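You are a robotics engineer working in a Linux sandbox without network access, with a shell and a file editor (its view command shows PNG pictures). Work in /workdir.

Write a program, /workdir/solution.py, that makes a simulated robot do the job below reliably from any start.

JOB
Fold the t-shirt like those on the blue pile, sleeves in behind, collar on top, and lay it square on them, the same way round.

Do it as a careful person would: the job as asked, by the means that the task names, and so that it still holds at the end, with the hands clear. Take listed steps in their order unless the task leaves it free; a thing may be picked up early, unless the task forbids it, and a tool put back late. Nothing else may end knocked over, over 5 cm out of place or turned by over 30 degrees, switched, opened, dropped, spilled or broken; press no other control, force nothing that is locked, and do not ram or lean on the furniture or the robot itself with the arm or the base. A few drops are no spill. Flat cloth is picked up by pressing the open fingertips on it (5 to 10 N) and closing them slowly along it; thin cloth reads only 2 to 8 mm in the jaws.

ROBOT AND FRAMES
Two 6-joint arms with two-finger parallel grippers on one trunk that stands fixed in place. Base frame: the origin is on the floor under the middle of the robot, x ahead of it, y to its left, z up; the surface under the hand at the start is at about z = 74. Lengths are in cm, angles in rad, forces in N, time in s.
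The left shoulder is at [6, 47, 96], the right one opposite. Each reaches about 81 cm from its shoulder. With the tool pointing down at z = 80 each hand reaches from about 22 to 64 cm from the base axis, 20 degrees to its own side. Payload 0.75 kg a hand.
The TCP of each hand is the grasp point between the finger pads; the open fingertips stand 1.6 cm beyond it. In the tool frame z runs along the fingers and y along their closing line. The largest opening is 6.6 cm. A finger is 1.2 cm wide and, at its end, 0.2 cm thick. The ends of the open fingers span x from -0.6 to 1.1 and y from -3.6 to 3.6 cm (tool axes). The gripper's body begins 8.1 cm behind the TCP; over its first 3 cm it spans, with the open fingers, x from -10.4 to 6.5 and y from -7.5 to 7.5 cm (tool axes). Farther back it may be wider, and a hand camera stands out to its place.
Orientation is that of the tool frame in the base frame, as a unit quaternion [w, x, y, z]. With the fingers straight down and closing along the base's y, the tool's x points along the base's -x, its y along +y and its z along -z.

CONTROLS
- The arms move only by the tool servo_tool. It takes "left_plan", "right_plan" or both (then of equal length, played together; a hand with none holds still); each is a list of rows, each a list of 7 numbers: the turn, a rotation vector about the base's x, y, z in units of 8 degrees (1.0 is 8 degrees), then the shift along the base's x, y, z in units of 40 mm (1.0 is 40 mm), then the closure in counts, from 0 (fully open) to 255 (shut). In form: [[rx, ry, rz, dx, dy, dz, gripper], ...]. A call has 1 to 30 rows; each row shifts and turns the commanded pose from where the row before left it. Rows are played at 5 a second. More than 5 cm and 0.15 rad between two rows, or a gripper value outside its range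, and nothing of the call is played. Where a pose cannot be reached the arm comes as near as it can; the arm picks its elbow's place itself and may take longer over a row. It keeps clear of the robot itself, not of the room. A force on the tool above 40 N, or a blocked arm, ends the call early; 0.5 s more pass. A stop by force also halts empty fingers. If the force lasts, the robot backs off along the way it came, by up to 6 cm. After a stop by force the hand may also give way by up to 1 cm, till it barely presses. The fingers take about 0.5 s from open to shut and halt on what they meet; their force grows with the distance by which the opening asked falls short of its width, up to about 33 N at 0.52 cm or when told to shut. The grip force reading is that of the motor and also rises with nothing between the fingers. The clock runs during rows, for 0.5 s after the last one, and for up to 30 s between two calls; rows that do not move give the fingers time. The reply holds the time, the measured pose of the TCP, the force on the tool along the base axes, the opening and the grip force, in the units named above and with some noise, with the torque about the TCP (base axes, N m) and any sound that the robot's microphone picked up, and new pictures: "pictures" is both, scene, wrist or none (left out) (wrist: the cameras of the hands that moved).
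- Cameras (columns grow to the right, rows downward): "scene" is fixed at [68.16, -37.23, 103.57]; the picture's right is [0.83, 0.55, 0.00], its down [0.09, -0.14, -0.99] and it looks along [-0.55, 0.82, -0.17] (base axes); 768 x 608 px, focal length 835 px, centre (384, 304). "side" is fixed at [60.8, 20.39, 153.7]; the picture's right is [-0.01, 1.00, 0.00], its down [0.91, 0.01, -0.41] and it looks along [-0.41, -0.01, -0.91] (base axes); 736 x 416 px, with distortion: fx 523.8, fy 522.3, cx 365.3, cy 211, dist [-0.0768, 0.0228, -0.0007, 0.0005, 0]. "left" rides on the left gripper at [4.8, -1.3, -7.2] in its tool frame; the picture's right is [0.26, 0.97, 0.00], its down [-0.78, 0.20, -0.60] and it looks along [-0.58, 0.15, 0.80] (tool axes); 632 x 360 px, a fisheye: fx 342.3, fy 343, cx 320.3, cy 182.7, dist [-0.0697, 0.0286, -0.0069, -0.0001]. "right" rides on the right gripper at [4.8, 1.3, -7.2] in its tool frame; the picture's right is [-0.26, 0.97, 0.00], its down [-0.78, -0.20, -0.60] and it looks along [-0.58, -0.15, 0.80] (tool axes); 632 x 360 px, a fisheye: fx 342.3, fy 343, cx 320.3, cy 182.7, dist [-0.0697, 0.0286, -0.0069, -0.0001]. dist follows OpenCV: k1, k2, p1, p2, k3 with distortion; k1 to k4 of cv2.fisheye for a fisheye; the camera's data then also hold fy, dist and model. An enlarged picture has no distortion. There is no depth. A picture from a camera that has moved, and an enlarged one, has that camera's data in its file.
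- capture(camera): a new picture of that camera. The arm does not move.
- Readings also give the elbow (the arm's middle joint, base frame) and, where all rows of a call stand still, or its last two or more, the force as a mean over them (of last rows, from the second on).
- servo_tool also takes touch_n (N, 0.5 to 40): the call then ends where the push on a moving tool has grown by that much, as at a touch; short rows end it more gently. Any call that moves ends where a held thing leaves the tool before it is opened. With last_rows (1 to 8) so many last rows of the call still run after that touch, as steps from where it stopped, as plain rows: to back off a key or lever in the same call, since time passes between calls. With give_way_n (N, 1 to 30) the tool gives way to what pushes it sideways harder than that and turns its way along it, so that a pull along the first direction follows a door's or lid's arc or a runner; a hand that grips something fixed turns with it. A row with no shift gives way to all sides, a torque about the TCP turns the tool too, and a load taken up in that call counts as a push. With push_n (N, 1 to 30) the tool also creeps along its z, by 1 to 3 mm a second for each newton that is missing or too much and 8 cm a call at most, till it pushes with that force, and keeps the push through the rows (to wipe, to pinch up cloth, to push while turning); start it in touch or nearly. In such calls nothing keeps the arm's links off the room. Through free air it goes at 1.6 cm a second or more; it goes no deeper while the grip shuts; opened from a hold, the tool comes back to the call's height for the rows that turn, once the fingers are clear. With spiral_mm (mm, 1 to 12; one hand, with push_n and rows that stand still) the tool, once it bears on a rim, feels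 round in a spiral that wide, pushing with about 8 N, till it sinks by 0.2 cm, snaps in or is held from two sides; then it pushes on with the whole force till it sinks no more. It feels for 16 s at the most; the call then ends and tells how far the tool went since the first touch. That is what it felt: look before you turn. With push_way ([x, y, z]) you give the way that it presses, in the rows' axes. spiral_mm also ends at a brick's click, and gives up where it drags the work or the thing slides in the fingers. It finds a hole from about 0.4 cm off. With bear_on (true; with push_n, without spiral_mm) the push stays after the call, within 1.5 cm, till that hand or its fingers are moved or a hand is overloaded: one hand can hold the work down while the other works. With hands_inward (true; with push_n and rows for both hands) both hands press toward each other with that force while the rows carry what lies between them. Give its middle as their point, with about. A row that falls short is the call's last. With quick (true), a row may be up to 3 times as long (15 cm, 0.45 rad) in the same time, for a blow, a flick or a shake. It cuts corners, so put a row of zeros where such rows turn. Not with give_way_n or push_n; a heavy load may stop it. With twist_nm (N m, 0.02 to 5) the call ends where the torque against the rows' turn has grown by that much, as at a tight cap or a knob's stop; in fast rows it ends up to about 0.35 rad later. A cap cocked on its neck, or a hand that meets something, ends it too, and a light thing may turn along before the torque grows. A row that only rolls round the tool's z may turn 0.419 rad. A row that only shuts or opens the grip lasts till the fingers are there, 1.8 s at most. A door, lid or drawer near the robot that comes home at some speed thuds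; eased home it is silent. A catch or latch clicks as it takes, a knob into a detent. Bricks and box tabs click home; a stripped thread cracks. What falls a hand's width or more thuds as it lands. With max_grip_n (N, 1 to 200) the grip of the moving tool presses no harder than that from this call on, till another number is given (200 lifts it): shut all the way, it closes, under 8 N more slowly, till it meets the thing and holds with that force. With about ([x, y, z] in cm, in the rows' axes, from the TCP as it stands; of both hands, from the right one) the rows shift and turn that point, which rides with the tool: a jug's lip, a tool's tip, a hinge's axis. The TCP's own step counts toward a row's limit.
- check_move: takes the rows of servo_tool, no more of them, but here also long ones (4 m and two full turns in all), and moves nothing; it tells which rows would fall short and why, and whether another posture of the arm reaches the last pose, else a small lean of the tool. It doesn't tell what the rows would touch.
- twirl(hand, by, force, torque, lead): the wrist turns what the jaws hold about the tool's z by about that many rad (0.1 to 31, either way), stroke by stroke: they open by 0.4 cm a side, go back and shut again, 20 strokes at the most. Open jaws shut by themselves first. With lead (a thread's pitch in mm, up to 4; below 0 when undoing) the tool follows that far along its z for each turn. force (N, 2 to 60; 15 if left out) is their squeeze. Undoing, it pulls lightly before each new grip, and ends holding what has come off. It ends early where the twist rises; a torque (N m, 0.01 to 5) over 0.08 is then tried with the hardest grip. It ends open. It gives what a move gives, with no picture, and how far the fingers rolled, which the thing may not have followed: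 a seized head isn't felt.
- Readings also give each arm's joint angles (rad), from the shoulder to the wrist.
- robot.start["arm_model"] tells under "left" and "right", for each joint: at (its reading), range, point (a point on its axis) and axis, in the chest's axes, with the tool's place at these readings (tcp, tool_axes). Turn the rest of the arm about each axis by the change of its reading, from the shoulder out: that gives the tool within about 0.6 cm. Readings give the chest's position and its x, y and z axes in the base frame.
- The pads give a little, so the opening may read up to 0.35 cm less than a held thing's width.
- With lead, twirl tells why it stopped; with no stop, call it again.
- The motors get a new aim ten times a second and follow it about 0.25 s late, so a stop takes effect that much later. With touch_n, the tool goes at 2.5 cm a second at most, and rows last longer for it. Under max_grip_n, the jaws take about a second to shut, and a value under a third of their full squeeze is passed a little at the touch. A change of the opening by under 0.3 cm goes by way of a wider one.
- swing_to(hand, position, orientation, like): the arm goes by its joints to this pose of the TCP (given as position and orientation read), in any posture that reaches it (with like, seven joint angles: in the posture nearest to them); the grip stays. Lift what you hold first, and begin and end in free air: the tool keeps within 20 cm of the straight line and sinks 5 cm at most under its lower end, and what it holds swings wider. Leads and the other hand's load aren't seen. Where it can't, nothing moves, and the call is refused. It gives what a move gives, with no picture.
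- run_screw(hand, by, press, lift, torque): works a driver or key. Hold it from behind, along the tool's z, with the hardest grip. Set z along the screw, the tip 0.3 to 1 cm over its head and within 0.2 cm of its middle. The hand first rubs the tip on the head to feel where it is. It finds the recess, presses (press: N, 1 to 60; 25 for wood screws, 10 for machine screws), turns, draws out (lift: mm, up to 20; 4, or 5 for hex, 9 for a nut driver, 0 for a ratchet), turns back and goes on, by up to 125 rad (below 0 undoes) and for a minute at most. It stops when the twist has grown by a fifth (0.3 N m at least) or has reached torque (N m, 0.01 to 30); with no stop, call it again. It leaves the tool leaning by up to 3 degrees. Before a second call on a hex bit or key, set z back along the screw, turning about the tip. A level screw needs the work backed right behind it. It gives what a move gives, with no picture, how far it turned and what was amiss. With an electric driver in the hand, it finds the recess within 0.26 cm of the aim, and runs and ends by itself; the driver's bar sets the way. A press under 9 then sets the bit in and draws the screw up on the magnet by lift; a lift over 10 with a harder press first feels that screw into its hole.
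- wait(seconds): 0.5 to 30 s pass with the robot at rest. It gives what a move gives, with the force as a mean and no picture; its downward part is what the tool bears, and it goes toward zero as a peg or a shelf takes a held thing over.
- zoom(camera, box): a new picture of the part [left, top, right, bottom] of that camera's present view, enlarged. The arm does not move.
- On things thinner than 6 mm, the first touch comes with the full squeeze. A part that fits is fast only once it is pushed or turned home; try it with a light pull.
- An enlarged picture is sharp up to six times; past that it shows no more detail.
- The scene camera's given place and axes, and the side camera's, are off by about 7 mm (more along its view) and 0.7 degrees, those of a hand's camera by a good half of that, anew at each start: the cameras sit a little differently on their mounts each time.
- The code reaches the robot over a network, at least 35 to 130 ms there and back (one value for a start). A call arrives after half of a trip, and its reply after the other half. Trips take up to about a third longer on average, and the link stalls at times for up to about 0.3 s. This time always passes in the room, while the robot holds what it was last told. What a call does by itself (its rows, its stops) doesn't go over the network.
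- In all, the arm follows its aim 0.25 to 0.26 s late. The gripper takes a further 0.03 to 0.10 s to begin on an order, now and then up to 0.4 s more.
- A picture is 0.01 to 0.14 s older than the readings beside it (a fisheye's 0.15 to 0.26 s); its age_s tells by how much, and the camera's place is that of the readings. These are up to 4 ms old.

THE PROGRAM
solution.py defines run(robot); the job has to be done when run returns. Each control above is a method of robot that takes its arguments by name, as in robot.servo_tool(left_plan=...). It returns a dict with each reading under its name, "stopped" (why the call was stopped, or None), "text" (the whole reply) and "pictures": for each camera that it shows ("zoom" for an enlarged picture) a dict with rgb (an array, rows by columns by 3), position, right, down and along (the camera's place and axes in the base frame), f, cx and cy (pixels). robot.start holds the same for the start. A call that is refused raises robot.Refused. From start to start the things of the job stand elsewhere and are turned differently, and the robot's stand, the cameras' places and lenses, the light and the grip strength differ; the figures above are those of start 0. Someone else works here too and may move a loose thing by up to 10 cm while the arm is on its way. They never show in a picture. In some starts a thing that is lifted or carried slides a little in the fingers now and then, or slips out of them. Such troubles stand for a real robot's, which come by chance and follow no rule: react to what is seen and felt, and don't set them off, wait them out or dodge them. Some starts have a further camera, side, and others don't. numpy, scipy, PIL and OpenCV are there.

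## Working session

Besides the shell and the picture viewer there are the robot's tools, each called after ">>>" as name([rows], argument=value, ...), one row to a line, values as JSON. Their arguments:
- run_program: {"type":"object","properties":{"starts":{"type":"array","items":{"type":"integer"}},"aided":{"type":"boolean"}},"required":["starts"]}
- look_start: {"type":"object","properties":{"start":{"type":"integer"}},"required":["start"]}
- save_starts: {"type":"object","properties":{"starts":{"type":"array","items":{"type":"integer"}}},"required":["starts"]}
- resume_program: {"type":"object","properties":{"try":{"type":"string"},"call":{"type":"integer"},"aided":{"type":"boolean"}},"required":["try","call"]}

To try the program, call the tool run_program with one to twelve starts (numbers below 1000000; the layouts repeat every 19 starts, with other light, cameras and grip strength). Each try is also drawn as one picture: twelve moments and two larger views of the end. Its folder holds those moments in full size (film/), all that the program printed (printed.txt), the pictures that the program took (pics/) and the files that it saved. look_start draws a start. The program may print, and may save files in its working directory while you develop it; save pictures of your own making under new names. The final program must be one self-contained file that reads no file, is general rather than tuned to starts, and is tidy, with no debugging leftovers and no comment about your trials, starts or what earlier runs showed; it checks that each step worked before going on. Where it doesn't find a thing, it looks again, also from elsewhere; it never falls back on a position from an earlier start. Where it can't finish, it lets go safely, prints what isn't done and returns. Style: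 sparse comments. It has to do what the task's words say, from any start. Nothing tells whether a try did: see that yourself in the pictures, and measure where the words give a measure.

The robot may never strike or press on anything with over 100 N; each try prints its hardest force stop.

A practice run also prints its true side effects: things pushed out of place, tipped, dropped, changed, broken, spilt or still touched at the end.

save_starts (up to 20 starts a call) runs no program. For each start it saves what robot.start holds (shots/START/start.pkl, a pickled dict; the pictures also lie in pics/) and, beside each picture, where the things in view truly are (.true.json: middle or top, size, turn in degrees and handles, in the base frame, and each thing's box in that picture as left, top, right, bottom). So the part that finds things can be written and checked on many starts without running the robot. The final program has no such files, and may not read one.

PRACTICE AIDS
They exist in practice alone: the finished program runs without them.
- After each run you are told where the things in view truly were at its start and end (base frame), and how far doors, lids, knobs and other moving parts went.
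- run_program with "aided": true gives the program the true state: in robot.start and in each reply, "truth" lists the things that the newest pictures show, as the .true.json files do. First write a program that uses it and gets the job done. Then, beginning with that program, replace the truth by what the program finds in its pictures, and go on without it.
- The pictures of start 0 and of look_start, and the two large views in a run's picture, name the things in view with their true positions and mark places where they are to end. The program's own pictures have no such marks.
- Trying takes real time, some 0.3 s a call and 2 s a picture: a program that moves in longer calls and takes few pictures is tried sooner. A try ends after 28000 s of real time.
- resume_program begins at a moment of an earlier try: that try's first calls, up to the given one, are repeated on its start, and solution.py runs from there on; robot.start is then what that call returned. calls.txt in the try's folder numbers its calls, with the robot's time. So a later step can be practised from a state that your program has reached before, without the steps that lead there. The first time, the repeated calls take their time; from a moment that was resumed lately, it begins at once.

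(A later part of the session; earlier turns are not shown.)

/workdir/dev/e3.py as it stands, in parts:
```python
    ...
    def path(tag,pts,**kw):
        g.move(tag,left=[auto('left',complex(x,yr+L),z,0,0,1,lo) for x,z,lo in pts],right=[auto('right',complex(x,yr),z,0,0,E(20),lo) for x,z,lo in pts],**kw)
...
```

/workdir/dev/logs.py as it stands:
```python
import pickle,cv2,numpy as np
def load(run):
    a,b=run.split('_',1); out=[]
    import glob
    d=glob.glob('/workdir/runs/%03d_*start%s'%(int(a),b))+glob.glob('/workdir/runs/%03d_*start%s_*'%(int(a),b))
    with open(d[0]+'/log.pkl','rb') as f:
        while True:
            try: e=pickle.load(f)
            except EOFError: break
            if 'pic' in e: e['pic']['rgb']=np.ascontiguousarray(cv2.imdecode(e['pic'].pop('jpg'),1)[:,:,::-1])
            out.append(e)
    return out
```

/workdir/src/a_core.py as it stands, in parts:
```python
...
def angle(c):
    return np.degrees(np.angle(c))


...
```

View /tmp/packet.png

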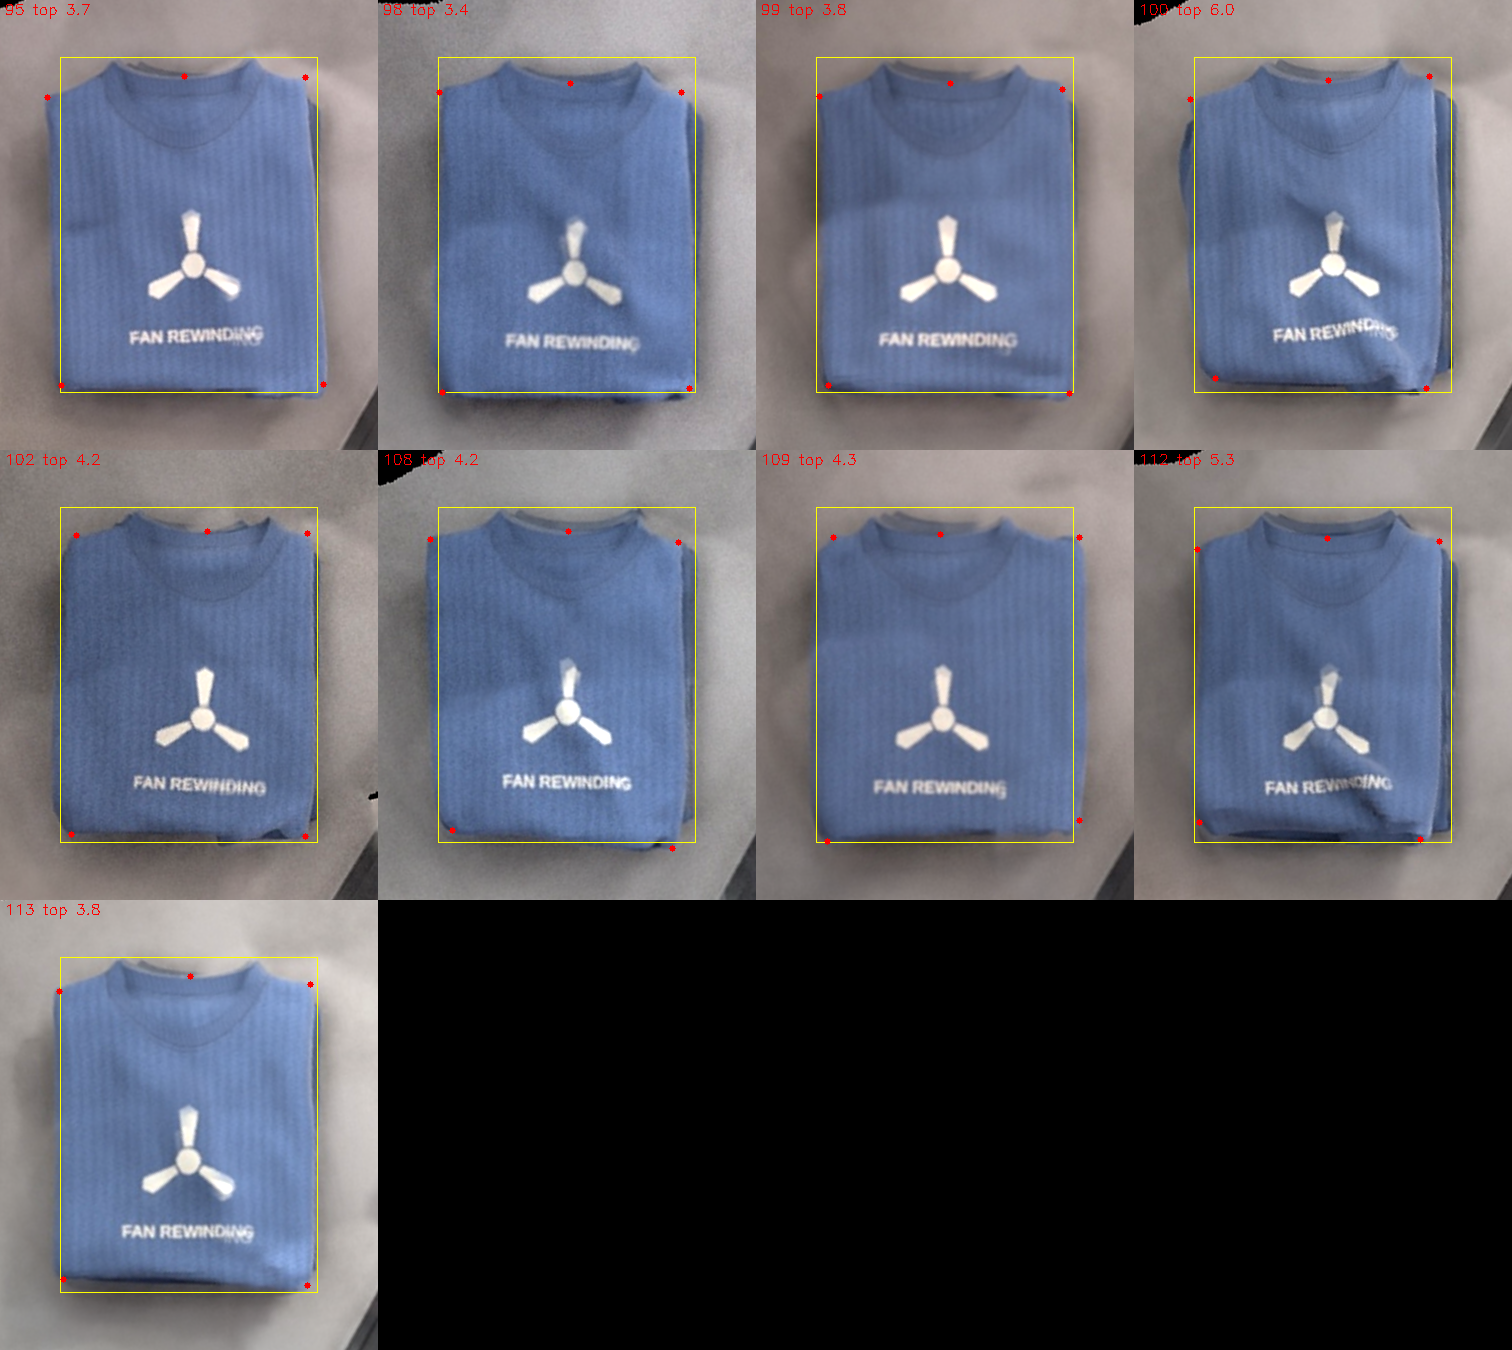

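```bash
cd /workdir && for s in 104 96; do grep -B9 -A8 "STOP" runs/016_start$s/out.txt | grep -v "    T \|TROUBLE" | tr -s ' ' | cut -c1-150; grep errors runs/016_start$s/out.txt; done; echo; grep -v "    T \|   P[01]\|approach\|MAP" runs/016_start97/out.txt | tail -19 | tr -s ' ' | cut -c1-150; echo; for d in runs/01[456]_*; do echo -n "${d#*start}:"; grep "take.pinch.shut.* r p\|fold_across.carry.* r p" $d/out.txt | sed 's/.*op=0//' | tr '\n' ' ' ; echo -n "/"; grep "take.pinch.shut.* l p\|fold_across.carry.* l p" $d/out.txt | sed 's/.*op=0//' | tr '\n' ' '; echo; done | paste - - 
```

```text
86 fold_across.rise t=97/1106 r p=[31.2 2.7 20.1] yaw=2 ln=3 err=[-0.2 -0.1 -1.6] F=[ 0. 3. -3.] op=3.47
MAP 5 look_at_half.survey.find.follow.top_shirt
 seen look_at_half.survey.find.follow.top_shirt (40.3-45.2j) ang 21.4 score 0.97
 seen look_at_half.survey.find.shirt (46.4+23.2j) ang 176.2 score 0.94
 HALF below 13.9 skew 0.5 print -3.7 axis -2.3 collar [22.3+7.3j 22.2-7.3j] emblem 0.1j hems [14.2+24.1j 16.7-21.7j]
99 slide.stroke.approach t=111/1130 r p=[ 40. -61.6 24.3] yaw=115 ln=8 err=[0.2 0.2 0.7] F=[ 2. -0. 2.] op=6.6
100 slide.stroke.approach t=113/1132 r p=[ 43.6 -62.5 3.5] yaw=113 ln=19 err=[-0.4 0.2 0.8] F=[-3. 1. 2.] op=6.6
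101 slide.stroke t=118/1139 r p=[ 28.8 -38. 0.4] yaw=56 ln=4 err=[-0.2 -0.2 0.7] F=[ 1. -1. -1.] op=6.6
 STOP stopped in row 23 (right hand): the force on the tool passed its limit at 40 N (the readings are from after the stop); the commanded pose is now
 P0 centre=[46.2,-31.9,74.9] yaw=-126.0 tilt=0
 P1 centre=[46.9,-31.7,76.9] yaw=-125.0 tilt=0
103 _run_code.<module>.run.run.let_go t=119/1142 r p=[ 28.5 -38. 1.1] yaw=56 ln=3 err=[-0.5 -0.3 0.4] F=[ 1. -1. -4.] op=4.0
105 _run_code.<module>.run.run.let_go.rise t=121/1145 r p=[ 28.2 -39.1 21.7] yaw=58 ln=4 err=[-0.5 -0.5 -0. ] F=[ 0. -0. -2.] op=4.0
errors [-1.  -0.2 -0.2  2.8 -0.2 -2.8] [-1.  -0.9 -0.9  2.2 -0.9  0.1]
84 fold_across.rise t=96/924 r p=[30.8 5.3 20.4] yaw=-6 ln=8 err=[-0.1 -0.3 -1.9] F=[ 1. 0. -3.] op=3.53
MAP 5 look_at_half.survey.find.follow.top_shirt
 seen look_at_half.survey.find.follow.top_shirt (46.3-40.8j) ang -11.3 score 0.99
 seen look_at_half.survey.find.shirt (45.5+22.7j) ang -179.2 score 0.96
 HALF below 14.1 skew -5.2 print 0.8 axis -0.7 collar [23.2+7.6j 22.9-7.6j] emblem -1j hems [16.6+19.3j 12. -26.9j]
97 slide.stroke.approach t=108/945 r p=[ 36.4 -56.3 24.5] yaw=70 ln=12 err=[-0.1 0. 0.3] F=[ 5. -2. 1.] op=6.57
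98 slide.stroke.approach t=110/947 r p=[ 39.4 -57.2 3.4] yaw=73 ln=17 err=[-0.7 0.3 0.5] F=[-3. 1. 1.] op=6.57
99 slide.stroke t=114/953 r p=[ 37.4 -42.4 0.4] yaw=44 ln=16 err=[-0.2 -0.2 0.5] F=[-1. 2. -0.] op=6.54
 STOP stopped in row 17 (right hand): the force on the tool passed its limit at 40 N (the readings are from after the stop); the commanded pose is now
 P0 centre=[54.4,-36.5,74.9] yaw=-130.0 tilt=0
 P1 centre=[55.2,-36.4,76.9] yaw=-129.0 tilt=0
101 _run_code.<module>.run.run.let_go t=115/955 r p=[ 37.3 -42.7 1. ] yaw=43 ln=16 err=[-0.3 -0.6 0. ] F=[ 2. 0. -4.] op=4.03
103 _run_code.<module>.run.run.let_go.rise t=117/958 r p=[ 33.7 -43.2 22. ] yaw=39 ln=12 err=[-0.1 -0.6 -0.2] F=[-0. -0. -2.] op=4.03
errors [-1.2  0.3  0.3  3.5  0.1 -1. ] [ 1.3  0.3  0.3 -3.4  0.1 -1.2]

58 take_shoulders.take.pinch.press.settle t=71/535 r p=[ 66.1 -10.2 0.5] yaw=63 ln=41 err=[-0.6 -0.6 -0.5] F=[-8. -4. 3.] op=3.5
60 take_shoulders.take.pinch.press t=72/548 r p=[ 66.1 -10.2 -0. ] yaw=62 ln=41 err=[-0.5 -0.5 -0.3] F=[-8. -4. 5.] op=3.52
62 take_shoulders.take.pinch.press t=72/562 r p=[ 66.3 -10.1 -0. ] yaw=62 ln=42 err=[-0.4 -0.4 0.3] F=[-6. -2. 4.] op=3.53
64 take_shoulders.take.pinch.press t=74/577 r p=[66.5 -9.9 -0.1] yaw=62 ln=42 err=[-0.2 -0.3 0.8] F=[-8. -4. 9.] op=3.54
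66 take_shoulders.take.pinch.shut t=76/611 r p=[66.4 -9. 0. ] yaw=63 ln=47 err=[-0.3 0.7 1. ] F=[3. 2. 9.] op=0.17
68 take_shoulders.take.pinch t=77/646 r p=[66.8 -9.6 0.1] yaw=61 ln=47 err=[ 0.2 -0.3 1.5] F=[-8. -4. 13.] op=4.07
70 take_shoulders.take.pinch.shut t=79/679 r p=[66.6 -8.6 0.1] yaw=63 ln=49 err=[-0.1 0.7 1.6] F=[ 0. -0. 10.] op=0.19
72 fold_across.carry t=81/723 l p=[27.5 -7.9 16.4] yaw=84 ln=7 err=[ 0.1 0.1 -2. ] F=[ 4. -7. -2.] op=0.26
72 fold_across.carry t=81/723 r p=[62.7 -5.4 16.1] yaw=71 ln=36 err=[-0.2 -0.3 -2.2] F=[10. 8. -1.] op=0.18
75 fold_across.carry t=85/786 l p=[28.8 19. 49.7] yaw=39 ln=19 err=[ 0.4 -0.3 0.2] F=[ 3. -3. 3.] op=0.25
75 fold_across.carry t=85/786 r p=[ 53.9 -10.6 49.9] yaw=45 ln=55 err=[ 0. 0.2 -0. ] F=[3. 1. 2.] op=0.0
 STOP stopped in row 13 (right hand): the held thing left the tool; the commanded pose is now the measured one []
 TROUBLE fold_across.carry._t ('a move was stopped: stopped in row 13 (right hand): the held thing left the tool; the commanded pose is now the measur
78 _run_module_as_main._run_code.<module>.run.run.let_go t=88/856 l p=[28.3 19.3 13.1] yaw=41 ln=1 err=[-0.1 0.1 0.8] F=[-0. -1. 1.] op=0.24
78 _run_module_as_main._run_code.<module>.run.run.let_go t=88/856 r p=[ 54.1 -11.4 11.7] yaw=51 ln=6 err=[-0.2 -0.3 -0.6] F=[-9. -8. -1.] op=0.0
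79 _run_code.<module>.run.run.let_go t=89/878 l p=[28. 19.6 13.2] yaw=41 ln=2 err=[-0.3 0.4 -0.1] F=[-0. 1. -2.] op=4.0
79 _run_code.<module>.run.run.let_go t=89/878 r p=[ 54.1 -11.4 12.6] yaw=51 ln=6 err=[-0.1 -0.2 -0.6] F=[-8. -6. -1.] op=4.02
80 _run_code.<module>.run.run.let_go.rise t=91/901 l p=[28. 19.5 21.9] yaw=42 ln=1 err=[-0.2 0.4 -0.4] F=[ 1. -1. -2.] op=4.0
80 _run_code.<module>.run.run.let_go.rise t=91/901 r p=[ 51.4 -13.8 20.5] yaw=57 ln=6 err=[ 0.1 0.1 -1.7] F=[6. 6. 1.] op=4.02

57:.27 .27 .27 .27 .27 /.27 .23 .23 .23 .23 	58:.2 .2 .2 .2 .2 /.26 .26 .23 .23 .23 
59:.19 .14 .14 .14 .14 /.48 .34 .34 .34 .34 	60:.27 .27 .23 .23 .23 /.66 .35 .31 .31 .31 
62:.37 /	64:.26 .26 .26 .26 .26 /.22 .22 .19 .19 .19 
67:.43 /	69:.26 .23 .23 .23 .23 /.21 .21 .18 .18 .18 
70:.22 .26 .24 .22 .22 .22 /.32 .32 .28 .28 .28 	71:.27 .24 .24 .24 .24 /.34 .34 .34 .34 .34 
74:.31 .29 .26 .24 .24 /.36 .36 .31 .31 .31 	75:.27 .27 .23 .23 .23 /.31 .31 .31 .31 .31 
76:.27 .27 .27 .27 .27 /.2 .2 .2 .2 .2 	78:.2 .2 .2 .2 .2 /.53 .31 .31 .31 .31 
80:.43 .29 .25 .22 .22 /.22 .22 .18 .18 .18 	81:.26 .25 .25 .24 .24 /.2 .2 .19 .19 .19 
82:.28 .28 .25 .25 .25 /.31 .31 .28 .28 .28 	84:.26 .26 .26 .26 .26 /.32 .32 .29 .29 .29 
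85:.26 .26 .24 .24 .24 /.19 .19 .19 .19 .19 	86:.28 .28 .28 .28 .28 .28 /.38 .38 .38 .38 .4 
87:.28 .25 .25 .24 .25 /.37 .36 .34 .34 .34 	88:.46 .32 .29 .29 .29 .29 /.29 .29 .26 .26 .26 
91:.45 .29 .25 .25 .25 /.33 .33 .3 .3 .3 	92:.49 .22 .21 .21 .22 /.56 .36 .35 .35 .35 
100:.53 .28 .24 .24 .24 /.35 .35 .32 .32 .32 	102:.29 .25 .25 .25 .29 /.36 .32 .29 .29 .29 
104:.28 .28 .25 .25 .25 /.37 .37 .34 .34 .34 	108:.23 .21 .19 .19 .19 /.21 .21 .21 .21 .21 
109:.48 .29 .26 .26 .26 /.58 .51 .29 .29 .29 	112:.49 .27 .23 .23 .23 /.38 .38 .34 .34 .34 
113:.3 .3 .26 .26 .26 /.59 .33 .26 .3 .3 	95:.25 .25 .25 .25 .22 /.29 .29 .29 .29 .29 
96:.3 .3 .27 .27 .27 /.34 .34 .3 .3 .3 	97:.17 .19 .18 .0 /.26 .26 .25 
98:.29 .26 .26 .26 .26 /.29 .29 .26 .26 .26 	99:.64 .28 .24 .24 .22 /.52 .48 .32 .32 .32 
```

```bash
cd /workdir && cat > dev/endv.py <<'EOF'
import sys,glob; sys.path[:0]=['/workdir','/workdir/dev']
import numpy as np,cv2
from logs import load
run=int(sys.argv[1]); ims=[]
for n in sorted(int(d.split('start')[1]) for d in glob.glob('/workdir/runs/%03d_*'%run)):
    for e in [e for e in load(f'{run}_{n}') if e['cam']=='left' and e['tag'].endswith('endview')]:
        im=e['pic']['rgb'][:,:,::-1]/255.; im=(np.clip(im*1.3,0,1)**.6*255).astype(np.uint8); im=cv2.warpAffine(im,cv2.getRotationMatrix2D((320,182),15,1)+[[0,0,-30],[0,0,20]],(520,190)); im=cv2.resize(im,None,fx=.9,fy=.9,interpolation=cv2.INTER_AREA); cv2.putText(im,str(n),(4,14),0,.5,(0,0,255),1); ims.append(im)
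while len(ims)%4: ims.append(ims[0]*0)
cv2.imwrite('/tmp/a.png',np.vstack([np.hstack(ims[i:i+4]) for i in range(0,len(ims),4)]))
EOF
python dev/endv.py 16
```

```text
(no output)
```

View /tmp/a.png

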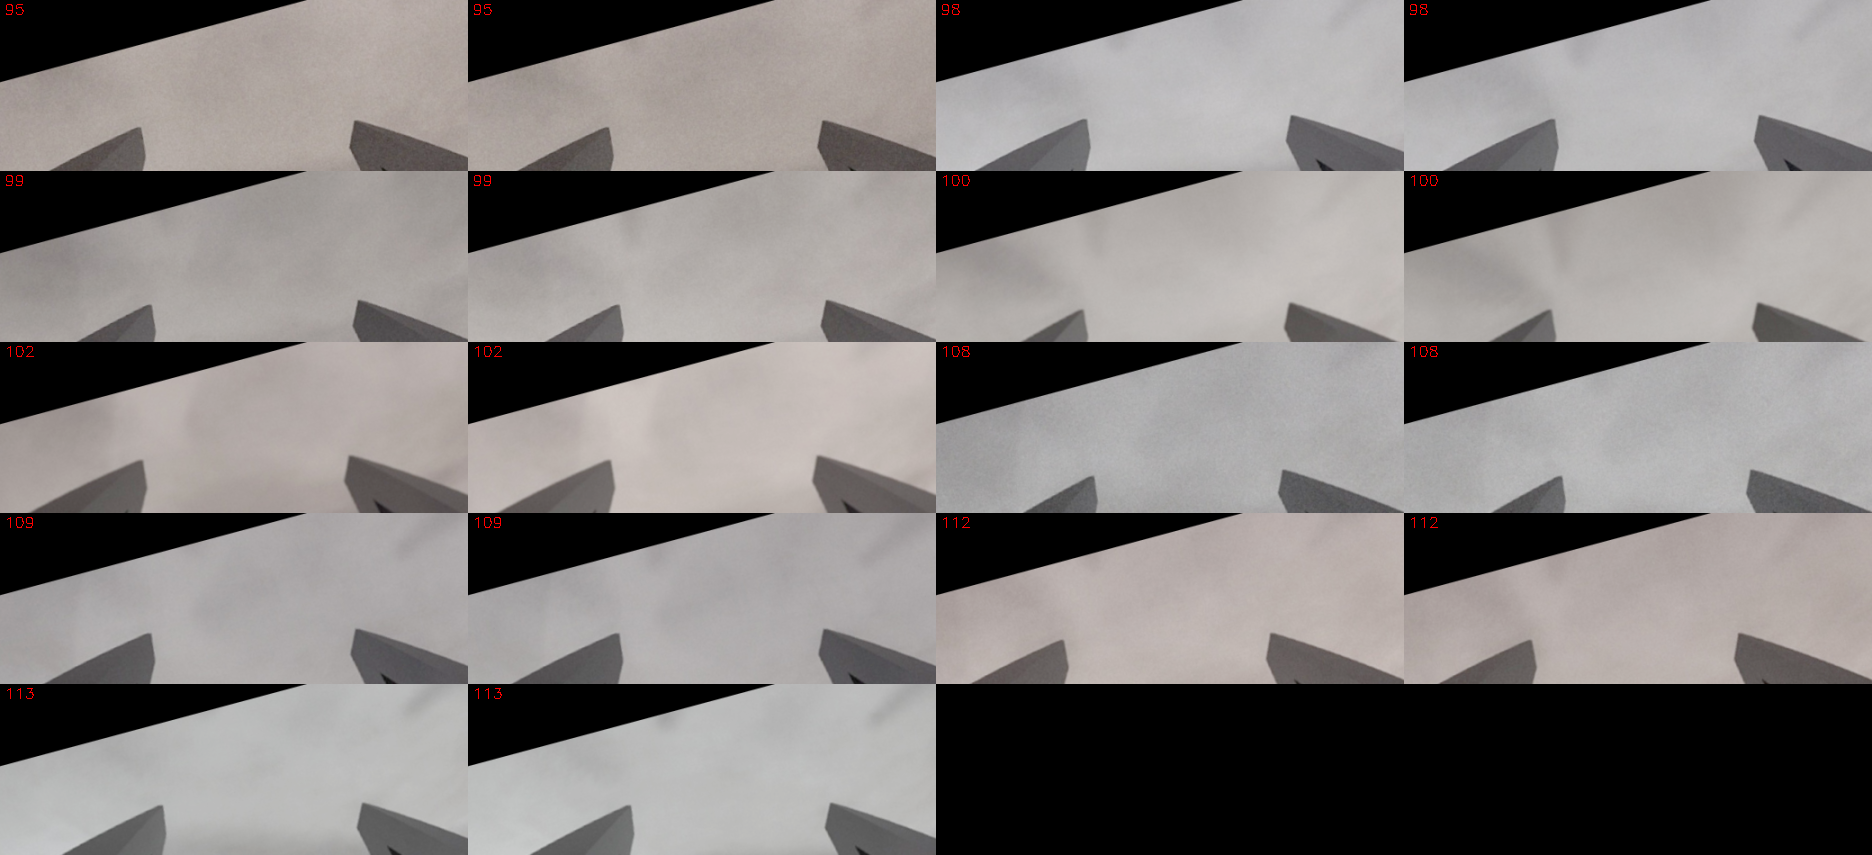

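```bash
cd /workdir && sed -i 's/cv2.getRotationMatrix2D((320,182),15,1)+\[\[0,0,-30\],\[0,0,20\]\],(520,190))/cv2.getRotationMatrix2D((320,182),195,1)+[[0,0,-110],[0,0,10]],(400,170))/;s/fx=.9,fy=.9/fx=.8,fy=.8/;s/%4/%6/;s/i+4/i+6/;s/,4)\]/,6)]/' dev/endv.py && python dev/endv.py 16 && python - <<'EOF'
import sys; sys.path[:0]=['/workdir/dev']
import cv2,numpy as np
from logs import load
a=cv2.imread('/tmp/a.png'); ims=[]
for r in('16_104','16_96'):
    e=[e for e in load(r) if e['cam']=='right' and e['tag'].endswith('stroke')][0]; ims.append(e['pic']['rgb'][:,:,::-1])
e=[e for e in load('16_97') if e['cam']=='right' and e['tag'].endswith('shut')][-1]; ims.append(e['pic']['rgb'][:,:,::-1])
b=np.hstack(ims); b=(np.clip(b/255*1.2,0,1)**.7*255).astype(np.uint8); b=cv2.resize(b,(a.shape[1],int(b.shape[0]*a.shape[1]/b.shape[1])))
cv2.imwrite('/tmp/a.png',np.vstack([a,b]))
EOF
grep -h "slide.stroke t=" runs/01[456]_*/out.txt | sed 's/.*p=\[//;s/\] yaw.*err=\[/ /;s/\] F=\[/ /;s/\].*//' | python -c "
import sys,numpy as np
a=np.array([list(map(float,l.split())) for l in sys.stdin]); print(len(a)); 
for k,n in((2,'z'),(5,'errz'),(8,'Fz')): print(n,np.percentile(a[:,k],[0,10,50,90,100]))"
grep -h "take.pinch.shut.* r p" runs/01[456]_*/out.txt | sed 's/.*p=\[//;s/\] yaw.* ln=/ /;s/err.*op=/ /' | sort -k4n | awk '{printf "%s:%s ",$4,$5}'
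```

```text
131
z [0.1 0.2 0.4 0.8 1. ]
errz [0.1 0.3 0.5 0.7 0.8]
Fz [-5. -4.  1.  2. 22.]
24:0.46 25:0.26 26:0.29 26:0.26 26:0.53 26:0.37 27:0.26 28:0.28 29:0.28 29:0.26 29:0.43 29:0.26 30:0.49 30:0.28 30:0.27 31:0.49 32:0.28 32:0.45 32:0.27 32:0.32 32:0.3 32:0.2 32:0.64 33:0.31 33:0.48 33:0.27 33:0.29 33:0.28 33:0.43 36:0.2 39:0.19 39:0.26 41:0.3 42:0.25 42:0.27 42:0.27 43:0.22 43:0.23 47:0.17 49:0.19 
```

View /tmp/a.png

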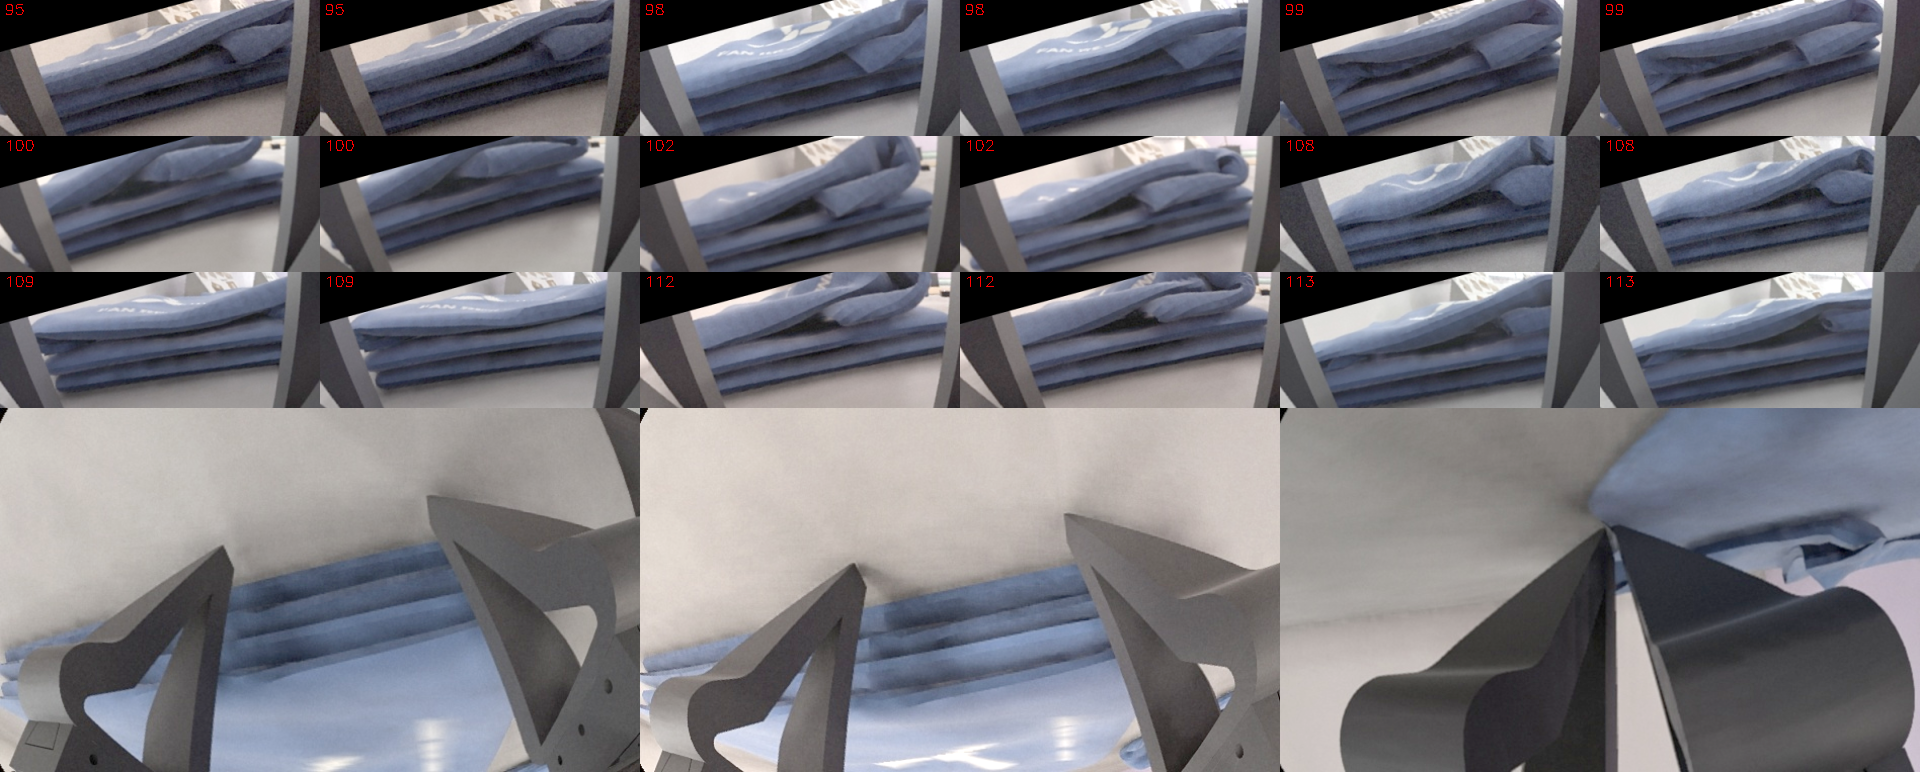

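```bash
cd /workdir && python - <<'EOF'
import json,numpy as np
for k in range(19):
    t=[t for t in json.load(open(f'shots/{k}/pics/000_scene.true.json'))['things'] if 'work' in t['name']][0]
    n=complex(*t['neck'][:2]); c=complex(*t['centre'][:2]); up=(n-c)/abs(n-c)*np.exp(1j*np.radians(1.0))
    far=n+(-6+19.4j)*up; near=n+(-6-19.4j)*up
    print(k,np.round(n-2.1*up,1),'%.0f'%np.degrees(np.angle(up)),'far',np.round(far,1),'%.1f'%abs(far-(6-47j)),'near',np.round(near,1),'%.1f'%abs(near-(6+47j)))
EOF
grep -h "drag t=.* l p\|take.pinch.shut" runs/016_start{98,96,97,113}/out.txt runs/015_start{82,84,91,92}/out.txt | sed 's/.*s\.\([a-z]*\).* t=[^ ]* /\1 /;s/err.*op/op/' | tr -s ' ' | paste - - - | head -9
```

```text
0 (43.2-8.4j) -97 far (62.9-6.9j) 69.6 near (24.4-2.2j) 52.5
1 (51.7-14.7j) -89 far (71-10.4j) 74.6 near (32.2-11.2j) 63.8
2 (48.5-13.8j) -86 far (67.6-8.7j) 72.5 near (28.9-11.2j) 62.5
3 (54.4-15.8j) -84 far (73.2-9.9j) 76.8 near (34.7-14j) 67.4
4 (40.9-10.8j) -91 far (60.4-7.1j) 67.4 near (21.6-6.7j) 55.9
5 (43.6-16.2j) -98 far (63.3-15j) 65.7 near (24.9-9.7j) 59.8
6 (49.2-17.9j) -92 far (68.7-14.6j) 70.6 near (29.9-13.4j) 65.0
7 (41.4-15.4j) -100 far (61.1-14.9j) 63.8 near (22.9-8.3j) 57.8
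8 (50.2-15.3j) -88 far (69.4-10.6j) 73.1 near (30.7-12.2j) 64.1
9 (43-11.7j) -97 far (62.7-10.3j) 67.5 near (24.2-5.4j) 55.5
10 (43.9-17.2j) -90 far (63.3-13.2j) 66.5 near (24.5-13.4j) 63.1
11 (42.3-14.2j) -94 far (62-11.7j) 66.2 near (23.3-9j) 58.6
12 (41.7-13.9j) -101 far (61.5-13.8j) 64.7 near (23.4-6.4j) 56.2
13 (46.5-14.2j) -86 far (65.6-9.1j) 70.6 near (26.9-11.6j) 62.2
14 (45.2-13.7j) -97 far (65-12.2j) 68.5 near (26.5-7.5j) 58.2
15 (50.4-14.8j) -84 far (69.2-8.8j) 73.9 near (30.7-13.1j) 64.9
16 (48.3-14.3j) -85 far (67.3-8.7j) 72.3 near (28.6-12.1j) 63.3
17 (41.9-12.9j) -101 far (61.7-12.8j) 65.4 near (23.6-5.4j) 55.3
18 (48.4-11.9j) -87 far (67.6-7.2j) 73.4 near (28.9-8.9j) 60.4
take l p=[ 33.7 -15. 0.9] yaw=84 ln=30 op=0.29	drag l p=[ 27.7 -14.5 0.8] yaw=85 ln=17 op=0.29	take r p=[ 66.5 -13.8 1.4] yaw=49 ln=33 op=0.29
take l p=[ 31. -12.7 1.1] yaw=80 ln=21 op=0.34	drag l p=[ 27.1 -13.2 1.9] yaw=81 ln=13 op=0.34	take r p=[ 66.2 -12.6 1.2] yaw=39 ln=32 op=0.3
take l p=[ 28.1 -12.3 0.6] yaw=82 ln=13 op=0.26	drag l p=[ 27.7 -12.3 0.6] yaw=84 ln=10 op=0.26	take r p=[66.4 -9. 0. ] yaw=63 ln=47 op=0.17
take r p=[66.6 -8.6 0.1] yaw=63 ln=49 op=0.19	take l p=[28.4 -9.6 -0.1] yaw=77 ln=5 op=0.59	drag l p=[ 27.4 -11.3 -0. ] yaw=75 ln=8 op=0.33
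take r p=[65.2 -9.1 0.6] yaw=54 ln=41 op=0.3	take l p=[ 29.1 -15.6 -0.2] yaw=68 ln=26 op=0.31	drag l p=[ 27.4 -14.9 0.7] yaw=64 ln=20 op=0.31
take r p=[ 66.5 -15. 1.2] yaw=50 ln=33 op=0.28	take l p=[ 30.4 -13. -0.3] yaw=78 ln=19 op=0.32	drag l p=[ 26. -12.2 0.1] yaw=77 ln=9 op=0.32
take r p=[ 64.1 -12.9 0.3] yaw=61 ln=29 op=0.26	take l p=[ 30.5 -14.1 0.6] yaw=87 ln=22 op=0.33	drag l p=[ 26.5 -13.8 0.6] yaw=91 ln=14 op=0.33
take r p=[ 65.2 -10.8 0.7] yaw=54 ln=32 op=0.45	take l p=[ 27.9 -12.6 -0.3] yaw=79 ln=12 op=0.56	drag l p=[ 26.7 -11.8 -0.1] yaw=76 ln=9 op=0.36
take r p=[ 64.8 -10.1 0.9] yaw=44 ln=31 op=0.49		
```

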